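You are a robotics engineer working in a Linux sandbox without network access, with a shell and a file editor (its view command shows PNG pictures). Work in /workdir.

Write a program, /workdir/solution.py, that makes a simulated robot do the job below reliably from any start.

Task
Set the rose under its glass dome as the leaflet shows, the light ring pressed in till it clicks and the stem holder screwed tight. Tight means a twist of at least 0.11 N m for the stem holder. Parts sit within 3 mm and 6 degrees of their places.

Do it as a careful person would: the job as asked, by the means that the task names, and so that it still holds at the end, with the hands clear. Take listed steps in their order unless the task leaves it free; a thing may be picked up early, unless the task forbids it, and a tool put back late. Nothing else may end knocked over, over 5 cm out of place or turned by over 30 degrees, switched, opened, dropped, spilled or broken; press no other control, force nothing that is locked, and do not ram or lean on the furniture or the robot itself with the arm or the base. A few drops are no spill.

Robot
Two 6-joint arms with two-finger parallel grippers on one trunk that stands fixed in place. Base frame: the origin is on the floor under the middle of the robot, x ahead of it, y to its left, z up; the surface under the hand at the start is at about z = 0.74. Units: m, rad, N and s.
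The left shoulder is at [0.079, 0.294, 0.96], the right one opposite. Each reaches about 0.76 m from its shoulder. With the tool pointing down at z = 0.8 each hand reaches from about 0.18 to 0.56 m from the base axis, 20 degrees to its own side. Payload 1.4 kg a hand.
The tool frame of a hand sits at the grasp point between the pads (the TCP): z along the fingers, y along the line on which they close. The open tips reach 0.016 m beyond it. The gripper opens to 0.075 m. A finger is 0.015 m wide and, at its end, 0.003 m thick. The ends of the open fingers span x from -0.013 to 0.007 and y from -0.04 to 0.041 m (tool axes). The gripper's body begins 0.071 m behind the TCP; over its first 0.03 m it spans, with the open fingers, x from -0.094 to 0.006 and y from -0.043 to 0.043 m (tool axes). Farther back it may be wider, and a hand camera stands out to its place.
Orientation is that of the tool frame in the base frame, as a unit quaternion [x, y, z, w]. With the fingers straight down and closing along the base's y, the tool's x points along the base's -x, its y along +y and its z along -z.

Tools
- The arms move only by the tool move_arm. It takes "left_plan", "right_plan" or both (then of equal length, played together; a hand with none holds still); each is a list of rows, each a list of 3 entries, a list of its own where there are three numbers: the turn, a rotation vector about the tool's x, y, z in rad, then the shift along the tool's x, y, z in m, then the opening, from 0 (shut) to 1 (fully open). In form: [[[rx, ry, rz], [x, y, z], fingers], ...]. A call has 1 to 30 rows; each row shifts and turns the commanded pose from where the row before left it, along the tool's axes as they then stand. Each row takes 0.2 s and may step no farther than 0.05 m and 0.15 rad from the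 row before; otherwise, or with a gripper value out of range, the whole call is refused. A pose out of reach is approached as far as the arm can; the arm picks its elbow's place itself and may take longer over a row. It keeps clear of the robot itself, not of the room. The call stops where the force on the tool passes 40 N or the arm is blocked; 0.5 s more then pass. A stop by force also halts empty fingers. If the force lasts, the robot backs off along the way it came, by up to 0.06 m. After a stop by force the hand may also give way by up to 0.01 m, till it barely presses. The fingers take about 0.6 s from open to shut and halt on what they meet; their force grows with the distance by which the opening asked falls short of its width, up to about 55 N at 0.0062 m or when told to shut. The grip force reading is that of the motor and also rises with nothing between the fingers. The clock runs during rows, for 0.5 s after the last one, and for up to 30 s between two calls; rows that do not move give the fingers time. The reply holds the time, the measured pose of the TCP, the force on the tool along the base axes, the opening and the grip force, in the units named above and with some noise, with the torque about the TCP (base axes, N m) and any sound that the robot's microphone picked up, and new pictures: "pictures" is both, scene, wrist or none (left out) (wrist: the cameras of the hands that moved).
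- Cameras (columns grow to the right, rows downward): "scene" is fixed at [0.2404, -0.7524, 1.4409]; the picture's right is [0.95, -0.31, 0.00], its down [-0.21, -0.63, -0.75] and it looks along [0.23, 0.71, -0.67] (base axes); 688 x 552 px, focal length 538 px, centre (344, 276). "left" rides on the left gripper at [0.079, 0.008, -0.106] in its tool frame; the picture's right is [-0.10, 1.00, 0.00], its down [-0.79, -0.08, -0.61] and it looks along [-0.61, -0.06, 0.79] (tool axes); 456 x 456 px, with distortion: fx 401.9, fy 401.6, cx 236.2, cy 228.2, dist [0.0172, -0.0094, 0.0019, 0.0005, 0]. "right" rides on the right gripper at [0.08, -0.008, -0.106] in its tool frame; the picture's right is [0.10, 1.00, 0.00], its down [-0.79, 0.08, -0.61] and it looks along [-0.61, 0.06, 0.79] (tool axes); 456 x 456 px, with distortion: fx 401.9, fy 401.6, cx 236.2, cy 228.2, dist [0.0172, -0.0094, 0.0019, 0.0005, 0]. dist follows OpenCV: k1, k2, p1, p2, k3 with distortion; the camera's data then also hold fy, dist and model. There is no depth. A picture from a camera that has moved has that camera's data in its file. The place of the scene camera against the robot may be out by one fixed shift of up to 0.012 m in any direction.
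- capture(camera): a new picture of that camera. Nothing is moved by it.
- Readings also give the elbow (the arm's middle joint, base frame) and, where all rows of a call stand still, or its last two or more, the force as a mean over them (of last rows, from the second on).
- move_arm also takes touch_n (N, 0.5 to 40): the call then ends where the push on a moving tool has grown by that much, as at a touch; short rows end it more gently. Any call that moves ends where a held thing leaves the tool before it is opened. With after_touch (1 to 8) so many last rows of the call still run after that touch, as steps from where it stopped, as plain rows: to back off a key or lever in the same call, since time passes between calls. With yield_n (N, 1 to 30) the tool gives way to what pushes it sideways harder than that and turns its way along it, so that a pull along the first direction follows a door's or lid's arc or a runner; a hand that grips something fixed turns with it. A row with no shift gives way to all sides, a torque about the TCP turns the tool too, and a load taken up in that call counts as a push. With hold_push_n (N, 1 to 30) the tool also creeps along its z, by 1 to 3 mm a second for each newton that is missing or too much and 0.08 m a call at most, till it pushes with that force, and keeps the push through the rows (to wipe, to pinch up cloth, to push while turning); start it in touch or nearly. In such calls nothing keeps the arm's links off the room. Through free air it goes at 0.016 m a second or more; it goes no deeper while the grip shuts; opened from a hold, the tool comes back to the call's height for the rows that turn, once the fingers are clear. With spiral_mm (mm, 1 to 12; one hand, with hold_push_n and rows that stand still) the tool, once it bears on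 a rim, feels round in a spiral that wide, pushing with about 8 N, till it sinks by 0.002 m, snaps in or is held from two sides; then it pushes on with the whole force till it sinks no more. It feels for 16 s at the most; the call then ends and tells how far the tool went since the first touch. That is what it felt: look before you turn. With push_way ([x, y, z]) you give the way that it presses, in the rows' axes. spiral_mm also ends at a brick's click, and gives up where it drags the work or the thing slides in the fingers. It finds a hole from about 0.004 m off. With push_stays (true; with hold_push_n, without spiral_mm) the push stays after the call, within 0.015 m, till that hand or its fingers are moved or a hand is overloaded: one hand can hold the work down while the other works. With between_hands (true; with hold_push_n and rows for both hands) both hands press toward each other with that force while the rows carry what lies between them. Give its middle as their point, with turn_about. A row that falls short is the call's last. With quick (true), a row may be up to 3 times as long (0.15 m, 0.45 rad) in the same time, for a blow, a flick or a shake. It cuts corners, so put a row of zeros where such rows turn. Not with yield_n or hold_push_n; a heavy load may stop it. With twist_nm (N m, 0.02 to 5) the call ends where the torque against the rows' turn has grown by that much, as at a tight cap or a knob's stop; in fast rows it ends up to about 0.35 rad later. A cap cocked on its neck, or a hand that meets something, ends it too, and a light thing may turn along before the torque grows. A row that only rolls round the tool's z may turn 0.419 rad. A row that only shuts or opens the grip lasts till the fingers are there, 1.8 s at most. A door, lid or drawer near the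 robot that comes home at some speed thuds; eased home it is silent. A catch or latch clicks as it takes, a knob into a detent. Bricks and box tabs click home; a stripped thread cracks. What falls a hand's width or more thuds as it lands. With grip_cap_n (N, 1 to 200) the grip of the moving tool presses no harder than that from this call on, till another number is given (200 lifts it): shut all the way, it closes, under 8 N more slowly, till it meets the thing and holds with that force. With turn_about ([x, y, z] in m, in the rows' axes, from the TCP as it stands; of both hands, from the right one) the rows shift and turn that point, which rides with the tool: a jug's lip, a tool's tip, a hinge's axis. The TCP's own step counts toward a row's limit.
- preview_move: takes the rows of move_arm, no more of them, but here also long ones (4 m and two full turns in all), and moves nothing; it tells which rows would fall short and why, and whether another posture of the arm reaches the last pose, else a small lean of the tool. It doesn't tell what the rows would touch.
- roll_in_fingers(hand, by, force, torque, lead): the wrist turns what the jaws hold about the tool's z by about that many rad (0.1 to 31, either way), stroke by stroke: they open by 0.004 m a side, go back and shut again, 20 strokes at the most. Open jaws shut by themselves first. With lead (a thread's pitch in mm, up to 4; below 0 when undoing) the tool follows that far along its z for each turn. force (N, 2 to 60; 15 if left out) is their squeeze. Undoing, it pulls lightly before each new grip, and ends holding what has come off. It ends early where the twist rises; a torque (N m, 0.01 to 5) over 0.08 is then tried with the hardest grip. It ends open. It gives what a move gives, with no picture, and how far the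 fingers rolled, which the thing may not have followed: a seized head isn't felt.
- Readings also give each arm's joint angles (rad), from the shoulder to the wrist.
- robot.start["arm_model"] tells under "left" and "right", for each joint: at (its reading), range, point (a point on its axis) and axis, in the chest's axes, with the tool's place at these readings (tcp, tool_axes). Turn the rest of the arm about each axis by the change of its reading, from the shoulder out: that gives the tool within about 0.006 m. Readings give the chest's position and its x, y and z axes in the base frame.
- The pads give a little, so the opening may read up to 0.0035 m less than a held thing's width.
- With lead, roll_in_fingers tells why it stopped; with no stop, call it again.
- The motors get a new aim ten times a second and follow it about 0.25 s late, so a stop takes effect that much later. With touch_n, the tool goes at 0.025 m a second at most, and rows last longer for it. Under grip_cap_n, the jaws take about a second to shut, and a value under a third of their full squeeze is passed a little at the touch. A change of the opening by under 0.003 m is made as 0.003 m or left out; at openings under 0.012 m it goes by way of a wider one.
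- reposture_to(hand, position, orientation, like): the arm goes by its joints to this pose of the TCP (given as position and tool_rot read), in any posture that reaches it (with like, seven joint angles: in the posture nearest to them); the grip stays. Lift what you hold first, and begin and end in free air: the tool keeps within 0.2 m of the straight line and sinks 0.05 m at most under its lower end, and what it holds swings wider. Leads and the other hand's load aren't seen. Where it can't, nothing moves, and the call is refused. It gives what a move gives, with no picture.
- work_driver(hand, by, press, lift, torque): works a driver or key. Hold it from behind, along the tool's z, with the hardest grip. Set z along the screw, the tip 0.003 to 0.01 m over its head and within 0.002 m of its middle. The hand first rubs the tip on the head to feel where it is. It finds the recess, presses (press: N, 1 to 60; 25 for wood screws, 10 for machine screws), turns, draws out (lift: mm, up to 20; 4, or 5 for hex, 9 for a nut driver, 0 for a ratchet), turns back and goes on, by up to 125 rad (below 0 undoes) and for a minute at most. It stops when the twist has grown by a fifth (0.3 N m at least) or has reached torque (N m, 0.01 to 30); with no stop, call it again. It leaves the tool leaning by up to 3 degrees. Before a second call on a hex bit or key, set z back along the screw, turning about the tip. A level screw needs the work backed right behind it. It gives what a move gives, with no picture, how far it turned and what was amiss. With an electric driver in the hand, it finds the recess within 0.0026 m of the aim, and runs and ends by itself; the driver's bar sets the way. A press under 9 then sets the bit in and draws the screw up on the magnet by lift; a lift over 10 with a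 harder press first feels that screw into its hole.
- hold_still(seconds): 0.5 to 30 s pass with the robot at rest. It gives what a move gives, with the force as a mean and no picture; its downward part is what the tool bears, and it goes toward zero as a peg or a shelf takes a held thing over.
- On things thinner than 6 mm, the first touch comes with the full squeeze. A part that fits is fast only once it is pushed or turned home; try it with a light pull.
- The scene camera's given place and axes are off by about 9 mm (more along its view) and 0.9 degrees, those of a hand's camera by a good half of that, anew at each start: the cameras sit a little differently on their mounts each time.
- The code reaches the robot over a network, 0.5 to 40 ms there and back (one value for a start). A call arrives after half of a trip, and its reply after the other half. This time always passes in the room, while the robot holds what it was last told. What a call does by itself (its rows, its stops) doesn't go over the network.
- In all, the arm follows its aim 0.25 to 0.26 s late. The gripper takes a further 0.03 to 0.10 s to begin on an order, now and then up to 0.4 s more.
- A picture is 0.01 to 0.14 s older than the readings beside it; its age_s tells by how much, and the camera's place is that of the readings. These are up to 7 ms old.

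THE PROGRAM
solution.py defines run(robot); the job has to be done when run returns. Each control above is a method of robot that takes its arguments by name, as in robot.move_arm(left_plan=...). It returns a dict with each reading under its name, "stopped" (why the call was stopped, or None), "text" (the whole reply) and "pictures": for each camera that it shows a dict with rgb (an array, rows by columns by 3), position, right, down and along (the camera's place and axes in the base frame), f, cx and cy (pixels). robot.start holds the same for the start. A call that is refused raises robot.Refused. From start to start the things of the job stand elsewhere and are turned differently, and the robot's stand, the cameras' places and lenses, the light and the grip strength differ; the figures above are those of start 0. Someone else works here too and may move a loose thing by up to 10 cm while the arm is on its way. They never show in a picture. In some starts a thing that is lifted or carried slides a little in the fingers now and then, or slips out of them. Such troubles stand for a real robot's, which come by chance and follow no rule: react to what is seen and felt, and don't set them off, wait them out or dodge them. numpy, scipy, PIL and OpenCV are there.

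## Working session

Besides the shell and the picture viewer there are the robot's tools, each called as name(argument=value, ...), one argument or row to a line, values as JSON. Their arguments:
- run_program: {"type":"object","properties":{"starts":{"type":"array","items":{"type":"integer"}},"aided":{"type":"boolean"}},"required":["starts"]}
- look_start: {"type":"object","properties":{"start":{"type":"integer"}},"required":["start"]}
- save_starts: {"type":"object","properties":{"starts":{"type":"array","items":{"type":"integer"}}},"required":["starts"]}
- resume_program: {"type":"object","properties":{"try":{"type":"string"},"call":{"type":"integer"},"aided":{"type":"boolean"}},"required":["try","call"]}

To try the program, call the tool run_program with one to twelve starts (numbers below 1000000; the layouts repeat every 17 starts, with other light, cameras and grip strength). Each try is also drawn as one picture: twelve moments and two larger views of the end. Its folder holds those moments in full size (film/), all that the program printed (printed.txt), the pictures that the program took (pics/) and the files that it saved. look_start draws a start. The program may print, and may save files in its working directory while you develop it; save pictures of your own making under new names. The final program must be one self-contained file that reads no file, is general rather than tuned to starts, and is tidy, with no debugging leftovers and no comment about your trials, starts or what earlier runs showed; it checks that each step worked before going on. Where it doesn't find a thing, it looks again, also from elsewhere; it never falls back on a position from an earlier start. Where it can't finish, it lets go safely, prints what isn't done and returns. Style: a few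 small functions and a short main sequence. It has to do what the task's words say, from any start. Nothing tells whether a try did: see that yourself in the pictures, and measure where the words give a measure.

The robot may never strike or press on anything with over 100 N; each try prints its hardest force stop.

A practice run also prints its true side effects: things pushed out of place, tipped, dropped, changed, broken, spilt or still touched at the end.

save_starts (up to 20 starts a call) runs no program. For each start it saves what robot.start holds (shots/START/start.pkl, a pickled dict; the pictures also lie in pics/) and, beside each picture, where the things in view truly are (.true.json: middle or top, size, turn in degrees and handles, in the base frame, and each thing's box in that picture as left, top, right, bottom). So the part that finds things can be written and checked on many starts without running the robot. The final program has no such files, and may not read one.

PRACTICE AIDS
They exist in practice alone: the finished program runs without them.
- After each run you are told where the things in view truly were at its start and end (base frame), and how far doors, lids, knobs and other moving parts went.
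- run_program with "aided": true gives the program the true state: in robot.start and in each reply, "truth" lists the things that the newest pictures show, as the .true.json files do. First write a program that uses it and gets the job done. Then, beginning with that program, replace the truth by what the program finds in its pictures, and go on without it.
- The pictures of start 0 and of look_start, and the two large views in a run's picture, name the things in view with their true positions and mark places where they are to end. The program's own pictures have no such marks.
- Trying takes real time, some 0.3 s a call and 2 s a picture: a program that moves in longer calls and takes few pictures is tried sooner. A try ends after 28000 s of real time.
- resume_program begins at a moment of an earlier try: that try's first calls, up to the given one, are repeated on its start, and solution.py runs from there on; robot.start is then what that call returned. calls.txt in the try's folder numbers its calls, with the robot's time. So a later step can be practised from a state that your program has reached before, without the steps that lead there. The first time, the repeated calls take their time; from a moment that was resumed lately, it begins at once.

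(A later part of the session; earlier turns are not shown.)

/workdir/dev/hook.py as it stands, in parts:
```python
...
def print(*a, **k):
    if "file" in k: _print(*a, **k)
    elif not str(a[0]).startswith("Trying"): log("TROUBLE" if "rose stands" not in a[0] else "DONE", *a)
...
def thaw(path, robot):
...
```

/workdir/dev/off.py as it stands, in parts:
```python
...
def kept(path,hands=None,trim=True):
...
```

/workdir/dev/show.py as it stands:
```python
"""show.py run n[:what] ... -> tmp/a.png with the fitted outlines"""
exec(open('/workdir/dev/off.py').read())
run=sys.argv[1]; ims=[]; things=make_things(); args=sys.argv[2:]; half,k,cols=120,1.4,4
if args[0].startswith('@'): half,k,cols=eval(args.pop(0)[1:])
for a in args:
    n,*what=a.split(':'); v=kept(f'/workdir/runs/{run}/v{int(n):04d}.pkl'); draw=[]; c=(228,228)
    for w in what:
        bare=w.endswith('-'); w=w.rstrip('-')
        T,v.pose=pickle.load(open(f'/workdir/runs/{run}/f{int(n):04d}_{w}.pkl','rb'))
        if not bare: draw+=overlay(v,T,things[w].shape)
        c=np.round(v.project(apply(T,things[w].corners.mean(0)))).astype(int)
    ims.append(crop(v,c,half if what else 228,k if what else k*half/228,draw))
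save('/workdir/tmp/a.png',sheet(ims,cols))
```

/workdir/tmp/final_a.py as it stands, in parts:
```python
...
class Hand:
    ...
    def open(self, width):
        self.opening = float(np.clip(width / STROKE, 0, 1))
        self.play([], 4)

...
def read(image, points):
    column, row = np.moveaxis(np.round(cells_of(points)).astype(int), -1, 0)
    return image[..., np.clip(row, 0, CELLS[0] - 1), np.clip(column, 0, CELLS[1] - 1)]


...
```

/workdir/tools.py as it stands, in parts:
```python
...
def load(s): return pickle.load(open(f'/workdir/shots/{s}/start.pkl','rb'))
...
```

```bash
cd /workdir && ./r 049_start11 420 456 135 | grep -v " line " | tail -7; ./r 049_start9 80 135 150 | head -9; grep -n "joint" -A3 start0/*.txt 2>/dev/null | head -5; python - <<'E'
exec(open('/workdir/dev/off.py').read())
s=load(11); print([j['range'] for j in s['arm_model']['left']['joints']] if 'joints' in s['arm_model']['left'] else s['arm_model']['left'])
b=thaw('/workdir/runs/049_start11/moss.bench',None); print([np.degrees(h.trim[:6]) for h in b.hands])
for n in (456,460):
    try: print(np.degrees(kept(f'/workdir/runs/049_start11/v{n:04d}.pkl').q))
    except Exception as e: pass
E
```

```text
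424  v424 l plinth: 0.6 0.2 0.5 0 -0 -0 n=302 s=0.56 w=0.77
426  v426 l plinth: -1.1 0.4 -0.9 0.2 -0 0 n=283 s=0.53 w=0.76
428  v428 l plinth: 0.9 -0.1 0.6 -0 -0 -0.2 n=306 s=0.57 w=0.77
430  v430 l plinth: -1.2 -0.3 -1 0.2 -0 -0.1 n=292 s=0.55 w=0.76
444  down -1 0.2 1.7 -0.1 0.6 -0.1 3.1 -2.6 9.2 T:0-0 y180 t0 z52-86
453  !! move_arm None {} left hand out of reach approached as far as the arm can: row 5 row 5: joint 6 at its end 1 is at the shoulder;
453  AGAIN out of the left arms reach
83  plan plinth left 0 0.0 0.42 0.08 True
90  v90 l plinth: 0.9 -7.3 -0.7 -0 -0 0.5 n=10 s=0.02 w=0.82
90  AGAIN the plinth is not where it was seen
98  plan plinth left 25 0.0 0.42 0.06 True
105  v105 l plinth: 0.1 0.4 1.3 -0.4 0.6 0.2 n=265 s=0.66 w=0.70
121  grip plinth w 5.3 F 55.6 off -0.4 0 -1 -0.1 -0.4 0.1
124  plan plinth left 25 0.0 0.42 0.06 True
126  v126 l plinth in hand: -0.3 -0.1 0.1 0.1 -0.5 0.7 n=249 s=0.59 w=0.69
{'at': [0.0576, 0.18553, 0.0, 1.54182, 1.40569, 1.56364, 0.05061], 'range': [[-2.58309, 3.01942], [-1.53589, 2.05949], [0.0, 0.0], [0.03491, 3.05433], [-1.53589, 1.53589], [0.03491, 3.10669], [-2.05949, 2.05949]], 'point': [[0.06, 0.3, -0.0409], [0.08, 0.2988, 0.0], [0.08, 0.2988, 0.0], [0.1286, 0.296, 0.2595], [0.3795, 0.2816, 0.2806], [0.4196, 0.2793, 0.2069], [0.3805, 0.2813, 0.1713]], 'axis': [[0.0, 0.0, -1.0], [0.0575, 0.9983, 0.0], [0.0, 0.0, 0.0], [0.0575, 0.9983, 0.0], [0.0575, 0.9983, 0.0], [0.9983, -0.0575, 0.0087], [-0.0083, 0.0076, 0.9999]], 'slides': [False, False, False, False, False, False, False], 'tcp': [0.3375, 0.2806, 0.0399], 'tool_axes': [[-0.9999, 0.0069, -0.0083], [0.007, 0.9999, -0.0076], [0.0083, -0.0076, -0.9999]]}
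[array([ 0.37,  0.  ,  0.61, -0.32, -1.84, -2.11]), array([-0.02,  0.01, -0.96, -1.47,  0.76, -0.31])]
```

```bash
cd /workdir && ./r 049_start14 1000 1300 135 | grep -v " line \| plinth:" | head -30; ./t 049_start14 1007 1045 | cut -c1-70 | head -34; python - <<'E'
import pickle,glob
last=None
for f in sorted(glob.glob('/workdir/runs/049_start14/v*.pkl')):
    n=int(f[-8:-4])
    if 900<n<1330:
        T=pickle.load(open(f,'rb'))['truth']; t=T['leaf sprig']; r=T['rose head']; d=T['glass dome']
        s=(t['tilt'],t['foot_top_z'][0],r['tilt'],d['tilt'],d['foot_top_z'][0])
        if s!=last: print(n,s,end=' | ')
        last=s
E
```

```text
1006  v1002 l dome part: 0.5 -0.5 1.7 -0.5 -1 -0.1 n=234 s=0.49 w=0.87
1006  v1006 l dome part: 0.5 -0.5 1.7 -0.5 -1 -0.1 n=234 s=0.49 w=0.87
1006  miss 1.1 -0.3 18.1 -0.9 -0.8 -0.2 T:-11 y239 t0 z39-205
1022  down 8 0.2 11.9 -0.1 -1.3 0.2 1.7 1.2 2 T:01 y239 t3 z30-203
1046  down 3.4 0.2 9.9 0.1 -0.5 -0 -0.9 -1.1 1.9 T:2-5 y238 t6 z26-204
1071  down -0.1 0.4 9.1 0.1 0 0.3 -0.9 -1.8 3.3 T:1-5 y238 t6 z26-204
1091  down 0.9 -0.1 9.3 0 -0.1 0.6 -1.2 0.1 4.8 T:0-7 y238 t6 z26-204
1109  down -3.9 0.5 9.2 0.1 1 0.3 -1.1 -2.6 3.2 T:1-7 y238 t7 z26-205
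1133  down 5.2 0.1 10.3 0.3 -0.8 -0.2 0.8 1 1.5 T:0-4 y237 t6 z27-204
1160  down 6.3 1.4 10 0.5 -2 -0.2 0.3 1.3 3.8 T:1-7 y237 t6 z26-204
1167  AGAIN the dome did not go in
1171  plan dome right 3 50.0 0.42 0.12 True
1176  v1176 r dome in hand: -5.6 -5.6 -0.9 -0.5 4.4 -0.3 n=91 s=0.58 w=0.47
1226  v1221 l dome part: -4.3 -6.5 1.8 -3.4 0.1 -0.1 n=220 s=0.62 w=0.65
1226  v1226 l dome part: -4.3 -6.5 1.8 -3.4 0.1 -0.1 n=220 s=0.62 w=0.65
1226  miss -10.2 -0.2 63.8 -2.1 3 -0.1 T:-4-5 y237 t5 z81-255
1258  v1253 l dome part: 1.7 -1.1 1.3 -0.5 -1.3 -0 n=261 s=0.55 w=0.89
1258  v1258 l dome part: 1.7 -1.1 1.3 -0.5 -1.3 -0 n=261 s=0.55 w=0.89
1258  miss 1.7 -1.9 18 -1.2 -0.9 -0.2 T:-11 y237 t1 z38-205
1281  down 1 -0.6 0.3 0.1 -0.1 0.1 -0.1 -0.3 -0.7 T:01 y238 t1 z21-188
1290  v1287 l dome part: -0.2 -0.6 -0.7 -0 -0 0 n=277 s=0.54 w=1.00
1290  v1290 l dome part: -0.2 -0.6 -0.7 -0 -0 0 n=277 s=0.54 w=1.00
1290  SAT dome 0.2 -0.6 -0.7 -0 -0 90 True T:00 y237 t0 z21-186
1290  frozen dome
1290  plan plate right 1 54.0 0.39 0.07 True
1298  v1298 r plate: 1.4 3.9 -0.7 -0.1 0.4 0.2 n=214 s=0.87 w=0.74
1010 1.4 -0.5 0.5 5.3 -0.1 0.2 0.3 -0.6 -0.7 -3.2
1011 1.3 -0.4 -0.1 4.5 -0.2 0.2 0.1 0.3 0.3 -3. 
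1012 1.1 -0.9 -1.1 2.5 -0.3 0.3 0.1 0.3 -0.1 -2.7
1013 1.0 -0.9 -0.8 1.8 -0.4 0.4 0. -1.3 -1.3 -0.7
1014 1.0 -1. -0.8 1.6 -0.4 0.4 0. -0.6 -0.5 0.9
1015 0.3 -0.9 -0.7 1.6 -0.3 0.4 0.2 -0.9 -1.7 -0.2
1016 1.0 0.3 0.3 0.9 -0.3 0.3 0.1 -2.2 -1.2 0.5
1017 1.0 0.3 0.3 0.8 -0.1 0.3 0.1 -1.1 -1.2 0.2
1018 1.0 0.6 0.6 0.4 -0.1 0.1 0.1 -1.1 -1.1 1.7
1020 1.1 1.3 1.2 11.8 0.1 0. 0.2 0.1 0.2 2.2
1021 0.3 1.9 2.4 11.6 0.5 -0.3 0.1 0.1 0.5 1.9
1022 0.3 2.4 3.9 11.7 1. -0.8 0.2 1.7 1.2 2. 
1031 0.3 -0.1 1.1 3.6 0.2 -0. 0. 0.2 1.7 -4. 
1032 1.0 -0.8 0.5 2.4 0.1 0. 0. 1.5 1.9 -3.2
1033 1.0 -0.8 -0.7 1.5 -0. 0.2 -0. 2.3 2.2 -2.5
1034 1.0 -0.7 -0.8 1.2 -0.1 0.2 0. 0.1 1.7 -4.1
1035 1.0 -0.3 -1. 1.1 -0.1 0.3 0. 0.4 1.3 -3.3
1036 1.0 -0.5 -0.9 0.6 -0.1 0.3 0. -0.1 0. -2.1
1037 0.3 -0.9 -0.3 0.1 -0.2 0.3 0.1 -1. -1.2 -3.3
1039 1.0 -0.6 -0.5 11.4 -0.2 0.3 -0. -1.7 -1.2 -3.4
1040 1.0 -0.6 -0.5 10.9 -0.3 0.3 0.1 -0.9 -0.1 -1.9
1041 1.0 -0.6 -0.8 10.8 -0.3 0.3 0.1 -0.8 -0.9 -1. 
1042 1.0 -0.3 -0.4 10.4 -0.2 0.2 -0.1 -3. -2.3 -0.7
1043 1.0 0.6 0.7 9.8 -0. 0.2 -0. -2.4 -2.6 -0.2
1044 1.0 0.5 1. 9.8 0.1 0.2 0. 0. -0.2 1.1
1045 1.0 0.7 1.4 9.5 0.2 0.1 0.1 -0.9 -1.8 1.6
905 (0, 0.799, 5, 0, 0.74) | 927 (0, 0.799, 5, 3, 0.903) | 967 (0, 0.799, 5, 3, 0.821) | 970 (0, 0.799, 5, 3, 0.822) | 975 (0, 0.799, 5, 3, 0.823) | 1001 (0, 0.799, 5, 0, 0.781) | 1006 (0, 0.799, 5, 0, 0.779) | 1019 (0, 0.799, 5, 2, 0.773) | 1038 (0, 0.799, 5, 5, 0.769) | 1064 (0, 0.799, 5, 7, 0.768) | 1083 (0, 0.799, 5, 6, 0.767) | 1103 (0, 0.799, 5, 7, 0.768) | 1128 (0, 0.799, 5, 5, 0.769) | 1150 (0, 0.799, 5, 6, 0.768) | 1176 (27, 0.802, 5, 9, 0.89) | 1218 (27, 0.802, 5, 5, 0.82) | 1226 (27, 0.802, 5, 5, 0.821) | 1252 (25, 0.803, 5, 1, 0.78) | 1258 (25, 0.803, 5, 1, 0.778) | 1267 (25, 0.803, 5, 1, 0.772) | 1286 (25, 0.803, 5, 0, 0.761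) | 
```

```bash
cd /workdir && ./r 049_start10 825 885 135 | grep "plinth:\|miss" ; python dev/show.py 049_start10 @130,1.45,4 859:plinth:rose 861:plinth:rose 877:plinth:rose 879:plinth:rose
```

```text
829  v829 l plinth: 0 0 0 0 0 0 n=0 s=0.00 w=0.00
833  v833 r plinth: -4.8 -2.4 -1.6 -0 -0.4 0.6 n=186 s=0.62 w=0.80
835  v835 r plinth: -4.1 -2.2 -1.7 0 -0.3 0.5 n=172 s=0.58 w=0.80
835  miss -0.5 3.1 39.4 -0.9 -1 -0.7 T:-3-2 y84 t2 z100-186
846  v846 l plinth: 0 0 0 0 0 0 n=0 s=0.00 w=0.00
858  v858 l plinth: 0 0 0 0 0 0 n=0 s=0.00 w=0.00
859  v859 r plinth: -3.7 -1.7 -1.5 0 -0.3 0.4 n=163 s=0.55 w=0.80
861  v861 r plinth: -1.8 -2.6 -0.7 0.3 -0.4 -0.2 n=155 s=0.56 w=0.76
876  v876 l plinth: 0 0 0 0 0 0 n=0 s=0.00 w=0.00
877  v877 r plinth: -2.3 -2.4 -0.5 0.2 -0.4 0.1 n=147 s=0.54 w=0.76
879  v879 r plinth: -2.8 -2.1 -0.2 0.2 -0.5 0.4 n=150 s=0.54 w=0.77
```

```bash
cd /workdir && wc -l src/*.py && cat src/a_geom.py src/b_vision.py
```

```text
  159 src/a_geom.py
  240 src/b_vision.py
  183 src/c_hand.py
  178 src/d_shapes.py
   70 src/e_calib.py
   79 src/f_map.py
  224 src/g_bench.py
  171 src/h_plan.py
  162 src/i_work.py
  338 src/j_build.py
   16 src/k_main.py
 1820 total
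"""Assemble the rose keepsake as its leaflet shows.

The hands first map the table and calibrate themselves on the plinth. Each part is then found
by fitting its outline in the hand cameras, picked up, lined up while both cameras watch, seated
and checked. Poses are 4x4 matrices in the base frame, often stacked; lengths are in metres.
"""
from contextlib import suppress
from itertools import pairwise

import cv2
import numpy as np
from numpy import radians
from numpy.linalg import inv, norm
from scipy.spatial.distance import cdist
from scipy.spatial.transform import Rotation

TABLE = 0.74


class Trouble(Exception):
    """A step did not work out."""


# ---------------------------------------------------------------- geometry

def turn(i, j, angle):
    T = np.zeros(np.shape(angle) + (4, 4)) + np.eye(4)
    T[..., i, i] = T[..., j, j] = np.cos(angle)
    T[..., j, i], T[..., i, j] = np.sin(angle), -np.sin(angle)
    return T


def rx(angle):
    return turn(1, 2, angle)


def ry(angle):
    return turn(2, 0, angle)


def rz(angle):
    return turn(0, 1, angle)


def at(x=0.0, y=0.0, z=0.0):
    T = np.zeros(np.broadcast(x, y, z).shape + (4, 4)) + np.eye(4)
    T[..., 0, 3], T[..., 1, 3], T[..., 2, 3] = x, y, z
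    return T


def pose(rotation, position):
    T = at(*position)
    T[:3, :3] = rotation
    return T


def nudge(step):
    """The pose for a shift and a rotation vector."""
    return pose(cv2.Rodrigues(np.array(step[3:6], float))[0], step[:3])


def step_of(T):
    return np.r_[T[:3, 3], Rotation.from_matrix(T[:3, :3]).as_rotvec()]


def apply(T, points):
    moved = np.atleast_2d(points) @ T[..., :3, :3].swapaxes(-1, -2) + T[..., None, :3, 3]
    return moved[..., 0, :] if np.ndim(points) == 1 else moved


def heading(vector):
    return np.arctan2(vector[..., 1], vector[..., 0])


def lean(T):
    """Angle between the z axis of a pose and the vertical."""
    return np.arccos(np.clip(T[..., 2, 2], -1, 1))


def pointing(yaw, tilt):
    """A tool that points down, faces `yaw` and is tipped that way by `tilt`, camera underneath."""
    return rz(yaw) @ ry(np.pi - tilt)


def combinations(*axes):
    return [a.ravel() for a in np.meshgrid(*axes, indexing="ij")]


def around(step):
    """Angles all round, so many degrees apart."""
    return radians(np.arange(0, 360, step))


def lathe(*profile, n=36):
    """Points of a round body, from (radius, height) pairs in mm."""
    a = np.arange(n) * 2 * np.pi / n
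    return np.vstack([np.c_[r * np.cos(a), r * np.sin(a), np.full(n, z)] for r, z in profile]) / 1000


def block(xs, ys, zs):
    """Corners of a box, from its extents in mm."""
    return np.transpose(combinations(xs, ys, zs)) / 1000


# ---------------------------------------------------------------- arm kinematics

LOWEST = np.array([-2.5, -1.536, -1.05, -3.1, -1.536, -2.059])
HIGHEST = np.array([2.5, 2.059, 1.483, -0.035, 1.536, 2.059])
UPPER_ARM, FOREARM, WRIST = 0.264, (0.245, 0, 0.06), 0.074
FLANGE = at(-0.044, 0, -0.1663) @ ry(np.pi)


def shoulder(side):
    """Where an arm stands; side is 1 for the left arm, -1 for the right."""
    return np.array([0.06, 0.3 * side, 0.96])


def links(side, q):
    """Frames of the six joints and of the tool."""
    q = np.moveaxis(q, -1, 0)
    frames = [at(*shoulder(side)) @ rz(q[0])]
    for link in (at(0.02) @ ry(q[1]), at(z=UPPER_ARM) @ ry(q[2]), at(*FOREARM) @ ry(q[3]),
                 at(z=-WRIST) @ rx(q[4]), rz(q[5]), FLANGE):
        frames.append(frames[-1] @ link)
    return np.array(frames)


def joints_for(side, T):
    """Joint angles that put the tool at T; with a stretched elbow where the arm is too short."""
    flange = T @ inv(FLANGE)
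    centre = flange[..., :3, 3] - shoulder(side)
    R = rz(-heading(centre)) @ flange
    pitch = np.arctan2(R[..., 0, 2], R[..., 2, 2])
    out = norm(centre[..., :2], axis=-1) - 0.02 + WRIST * np.sin(pitch)
    up = centre[..., 2] + WRIST * np.cos(pitch)
    forearm = norm(FOREARM)
    bend = np.arccos(np.clip((out ** 2 + up ** 2 - UPPER_ARM ** 2 - forearm ** 2) / (2 * UPPER_ARM * forearm), -1, 1))
    upper = np.arctan2(out, up) - np.arctan2(forearm * np.sin(bend), UPPER_ARM + forearm * np.cos(bend))
    elbow = bend - np.arctan2(FOREARM[0], FOREARM[2])
    return np.stack([heading(centre), upper, elbow, pitch - upper - elbow,
                     -np.arcsin(np.clip(R[..., 1, 2], -1, 1)), np.arctan2(R[..., 1, 0], R[..., 1, 1])], -1)


def joint_room(q):
    """How far the joints are from their limits and from a stretched elbow."""
    return np.minimum(q - LOWEST, HIGHEST - q).min(-1)


def sag(side, q):
    """How far elbow and wrist bend under the weight of the hand."""
    frames = links(side, q)
    weight = apply(frames[6], (-0.044, 0, -0.12))
    bent = np.zeros(np.shape(q))
    for joint, axis, softness in ((2, 1, 0.035), (3, 1, 0.13), (4, 0, 0.13)):
        way, lever = frames[joint][..., :2, axis], weight[..., :2] - frames[joint][..., :2, 3]
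        bent[..., joint] = softness * (way[..., 1] * lever[..., 0] - way[..., 0] * lever[..., 1])
    return bent


# ---------------------------------------------------------------- pictures

def tint(rgb):
    """Log red/green and log green/blue relative to the table's wood, and log brightness."""
    level = np.log(rgb + 8)
    return level[..., 0] - level[..., 1] - 0.14, level[..., 1] - level[..., 2] - 0.28, level[..., 1]


def balanced(rgb):
    """The picture, smoothed and rid of the camera's colour cast where it shows enough of the table."""
    rgb = cv2.GaussianBlur(rgb.astype(np.float32), (0, 0), 0.7)
    a, b, l = tint(rgb[::4, ::4])
    wood = (np.abs(a) < 0.12) & (np.abs(b) < 0.12) & (l > 4.9)
    if wood.sum() > 500:
        rgb *= np.exp([-np.median(a[wood]), 0, np.median(b[wood])]).astype(np.float32)
    return rgb


# For each material: a score that is high on it, and the score at which it begins.
MATERIALS = {
    "brass": (lambda a, b, l: b + 2 * np.minimum(a, 0) - 2 * np.maximum(a - 0.35, 0), 0.36),
    "green": (lambda a, b, l: 0.15 * np.minimum(b, 0.8) - a, 0.22),
    "red": (lambda a, b, l: a - 0.5 * b, 0.4),
    "marble": (lambda a, b, l: -b - np.maximum(4.4 - l, 0), 0.1),
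    "black": (lambda a, b, l: 0.5 * (4.6 - l) - np.hypot(a + 0.14, b + 0.28), -0.08),
    "finger": (lambda a, b, l: 5 - l, 0.5),
    "hole": (lambda a, b, l: 5 - l, 0.7),
    "oak": (lambda a, b, l: 1.5 * a + 0.25 * (5.2 - l), 0.14),
    "glass": (lambda a, b, l: -l, None),
    "table": (lambda a, b, l: -np.maximum(np.hypot(a, b), 0.2 * (5.3 - l)), -0.08),
    "wood": (lambda a, b, l: -np.hypot(a - 0.05, 0.7 * (b - 0.11)), -0.17),
}


def sample(image, uv):
    flat = uv.reshape(-1, 2).astype(np.float32)
    rows = np.resize(flat, (len(flat) // 256 + 1, 256, 2))
    values = cv2.remap(image, rows, None, cv2.INTER_LINEAR, borderMode=cv2.BORDER_REPLICATE)
    return values.reshape(-1, *image.shape[2:])[:len(flat)].reshape(uv.shape[:-1] + image.shape[2:])


def fill(image, points, value):
    cv2.fillConvexPoly(image, cv2.convexHull(np.round(np.clip(points, -2e4, 2e4)).astype(np.int32)), value)


def disc(radius):
    return cv2.getStructuringElement(cv2.MORPH_ELLIPSE, (2 * radius + 1,) * 2)


class View:
    """One picture of a hand camera, with the state of both arms when it was taken."""

    def __init__(self, hand, picture):
        self.hand, self.q, self.width = hand, hand.q, hand.width
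        self.arms = [(arm, arm.q, arm.width) for arm in (hand, hand.other)]
        self.focal = np.array([picture["f"], picture.get("fy", picture["f"])])
        self.centre = np.array([picture["cx"], picture["cy"]]) - 0.5
        self.lens = np.array(picture.get("dist", np.zeros(5)), float)
        self.rgb, self.masks, self.solids = balanced(picture["rgb"]), {}, []
        self.place()

    def place(self):
        """Put the camera where the present calibration has it, and mask the robot."""
        self.pose = self.hand.camera(self.q)
        self.clear = np.ones(self.rgb.shape[:2], np.uint8)
        self.clear[int(self.project(apply(self.hand.frames(self.q)[6], (7e-3, 0, -0.062)))[1]):] = 0
        for arm, q, width in self.arms:
            pieces = [apply(arm.frames(q)[6], finger) for finger in both_fingers(FINGER, width)]
            if arm is not self.hand:
                pieces += [centre + radius * BALL for centre, radius in zip(*arm.balls(q, width)) if radius > 0.0095]
            for piece in pieces:
                if ((piece - self.pose[:3, 3]) @ self.pose[:3, 2]).min() > 0.02:
                    fill(self.clear, self.project(piece), 0)
        self.clear = cv2.erode(self.clear, disc(2), borderValue=0)

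    def pixels(self, points):
        """Pixels of points that are given in the camera's frame."""
        xy = points[..., :2] / np.maximum(points[..., 2:], 1e-3)
        x, y = xy[..., 0], xy[..., 1]
        r = np.minimum(x * x + y * y, 1.5)
        k1, k2, p1, p2 = self.lens[:4]
        skew = np.stack([2 * p1 * x * y + p2 * (r + 2 * x * x), p1 * (r + 2 * y * y) + 2 * p2 * x * y], -1)
        return (xy * (1 + k1 * r + k2 * r * r)[..., None] + skew) * self.focal + self.centre

    def project(self, points):
        return self.pixels((points - self.pose[:3, 3]) @ self.pose[:3, :3])

    def sees(self, uv):
        return sample(self.clear, uv) > 0

    def on_level(self, uv, z):
        """The point at height z that is seen at a pixel."""
        ray = self.pose[:3, :3] @ np.r_[(uv - self.centre) / self.focal, 1]
        return self.pose[:3, 3] + ray * (z - self.pose[2, 3]) / min(ray[2], -0.02)

    def shows(self, material):
        if material not in self.masks:
            score, threshold = MATERIALS[material]
            if material == "hole":
                ground = tint(cv2.medianBlur(np.clip(self.rgb, 0, 255).astype(np.uint8), 21).astype(np.float32))
                threshold = np.where(MATERIALS["oak"][0](*ground) > 0.03, score(*ground) + 0.5, np.inf)
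            self.masks[material] = (score(*tint(self.rgb)) > threshold).astype(np.uint8)
        return self.masks[material]


# ---------------------------------------------------------------- fitting shapes to pictures

def outline(view, C, corners, gap):
    """Points along the outline of a convex piece at pose C in the camera, with their normals."""
    uv = view.pixels(apply(C, corners))
    first = cv2.convexHull(uv.astype(np.float32), returnPoints=False).ravel()
    second = np.roll(first, -1)
    edge = uv[second] - uv[first]
    length = norm(edge, axis=1) + 1e-9
    run = np.r_[0, np.cumsum(length)]
    along = np.arange(gap / 2, run[-1], max(gap, run[-1] / 200))
    k = np.searchsorted(run, along) - 1
    share = ((along - run[k]) / length[k])[:, None]
    points = corners[first[k]] * (1 - share) + corners[second[k]] * share
    return points, np.c_[edge[k, 1], -edge[k, 0]] / length[k, None]


def find_edges(view, uv, normal, material, reach):
    """Offsets along the normals at which the material ends, and which of them are sound."""
    score, threshold = MATERIALS[material]
    t = np.arange(-reach - 3, reach + 3.1, 0.5)
    profile = score(*tint(sample(view.rgb, uv[:, None] + normal[:, None] * t[:, None])))
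    if threshold is not None:
        profile = np.clip(profile, threshold - 0.4, threshold + 0.4)
    fall = (profile[:, :-6] - profile[:, 6:]) * np.exp(-0.35 * (t[3:-3] / reach) ** 2)
    rough = t[6:-6][fall[:, 3:-3].argmax(1)]
    across = uv[:, None] + normal[:, None] * (rough[:, None] + np.arange(-3, 3.1, 0.5))[..., None]
    colours = sample(view.rgb, across)
    inner, outer = colours[:, :2].mean(1), colours[:, -2:].mean(1)
    jump = (inner - outer)[:, None]
    cover = np.clip(((colours - outer[:, None]) * jump).sum(-1) / ((jump ** 2).sum(-1) + 1), 0, 1)
    within, beyond = score(*tint(inner)), score(*tint(outer))
    sound = view.sees(across).all(1) & (within - beyond > 0.08)
    if material in ("black", "oak", "hole"):
        sound &= within > threshold - 0.25
    elif material != "glass":
        sound &= (within > threshold) & (beyond < threshold)
    if material == "marble":
        sound &= (tint(outer)[1] < 0.2) & (tint(outer)[2] > 4.4)
    return rough + cover.sum(1) / 2 - 3.25, sound


def find_lines(view, uv, normal, width, reach):
    """Offsets along the normals of a dark line on a pale ground, and which of them are sound."""
    def green(offsets):
        return sample(view.rgb, uv[:, None] + normal[:, None] * offsets[..., None])[..., 1] + 8

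    t = np.tile(np.arange(-reach, reach + 0.1, 0.5), (len(uv), 1))
    side = width[:, None] + 1.5
    depth = np.minimum(green(t + side), green(t - side)) * 3 / (green(t) + green(t + side / 4) + green(t - side / 4))
    rough = t[0][depth.argmax(1)]
    across = rough[:, None] + np.linspace(-1, 1, 25) * (side + 0.5)
    level = green(across)
    dip = np.clip(1 - level / np.linspace(level[:, 0], level[:, -1], 25).T, 0, 1)
    dip = np.clip(dip / (dip.max(1, keepdims=True) + 1e-6) - 0.3, 0, 0.4) + 1e-9
    yellow = tint(sample(view.rgb, uv[:, None] + normal[:, None] * across[..., None]))[1].max(1)
    sound = (depth.max(1) > 1.2) & (level[:, [0, -1]].min(1) > 83) & (yellow < 0.2)
    return (dip * across).sum(1) / dip.sum(1), sound & view.sees(uv + normal * rough[:, None])


def outside(uv, hulls):
    """Which pixels lie clear of some convex polygons."""
    clear = np.ones(len(uv), bool)
    for hull in hulls:
        near = ((uv > hull.min((0, 1)) - 2) & (uv < hull.max((0, 1)) + 2)).all(1) & clear
        clear[near] = [cv2.pointPolygonTest(hull, p, True) < -1.5 for p in uv[near].tolist()]
    return clear


def match_shape(view, T, shape, reach, behind=()):
    """A shape's visible outline points, their normals, where the picture has them, which of them
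    are sound, and how many points the whole outline has.

    A shape is a list of convex pieces, each with its material. `behind` lists solids that may hide it.
    """
    C = inv(view.pose) @ T
    shape = shape if C[2, 3] > 0.05 else []
    hulls = [(kind, corners, cv2.convexHull(view.pixels(apply(C, corners)).astype(np.float32)))
             for kind, corners in shape]
    covers = [cv2.convexHull(view.project(solid).astype(np.float32)) for solid in behind]
    found, total = [(np.zeros((0, 3)), np.zeros((0, 2)), np.zeros((0, 2)), np.zeros(0, bool))], 1
    for material, corners in shape:
        points, normal = outline(view, C, corners, 2.5)
        uv = view.pixels(apply(C, points))
        kin = ("red", "green") if material in ("red", "green") else (material,)
        bare = outside(uv, [hull for kind, other, hull in hulls if kind in kin and other is not corners])
        total += bare.sum()
        bare &= view.sees(uv)
        bare[bare] = outside(uv[bare], covers)
        points, normal, uv = points[bare], normal[bare], uv[bare]
        if not len(uv):
            continue
        if material == "groove":
            width = np.abs(((view.pixels(apply(C, points * (1.06, 1.06, 1))) - uv) * normal).sum(1))
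            offset, sound = find_lines(view, uv, normal, width, reach)
        else:
            offset, sound = find_edges(view, uv, normal, material, reach + 3 * (material == "red"))
        found.append((points, normal * (0.35 if material == "red" else 1), uv + normal * offset[:, None], sound))
    return [np.concatenate(column) for column in zip(*found)] + [total]


class Fit:
    """The pose at which a shape best matches some views.

    `spread` is how far the true pose may be from the guess, in mm and degrees along the guess's axes;
    `give` is a strain that the shape may be under, to either side.
    `whole` is the part of the outline that is in sight, `share` the part of that which the pictures
    confirm, `count` the number of such points. `free` is the pose with little regard to the guess.
    """

    def __init__(self, views, shape, guess, spread, reaches=(10, 6, 4, 3), behind=(), give=0):
        def strained(x):
            return guess @ nudge(x) @ (np.eye(4) + x[6] * give)

        prior = np.diag(np.r_[np.array(spread[:3]) / 1000, radians(spread[3:]), 1] ** -2.0)
        x = np.zeros(7)
        for reach in reaches:
            matches = [match_shape(view, strained(x), shape, reach, behind) for view in views]
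            for _ in range(3):
                poses = np.array([strained(x + step) for step in 1e-5 * np.eye(8, 7, -1)])
                misses = np.concatenate([((view.project(apply(poses, points[ok])) - target[ok]) * normal[ok]).sum(-1)
                                         for view, (points, normal, target, ok, _) in zip(views, matches)], -1)
                miss, slope = misses[0], (misses[1:] - misses[0]).T / 1e-5
                weight = 0.5 / (1 + (miss / max(0.7, reach / 3)) ** 2)
                information, pull = slope.T @ (slope * weight[:, None]), slope.T @ (weight * miss)
                self.free = guess @ nudge(x - np.linalg.solve(information + prior / 9, pull + prior @ x / 9))
                x = x - np.linalg.solve(information + prior, pull + prior @ x)
            if not len(miss):
                break
        visible = sum(len(match[0]) for match in matches)
        self.pose, self.information, self.count = guess @ nudge(x), information[:6, :6], int((np.abs(miss) < 1.5).sum())
        self.share, self.whole = self.count / max(1, visible), visible / sum(match[4] for match in matches)
        self.drawn = strained(x)
```

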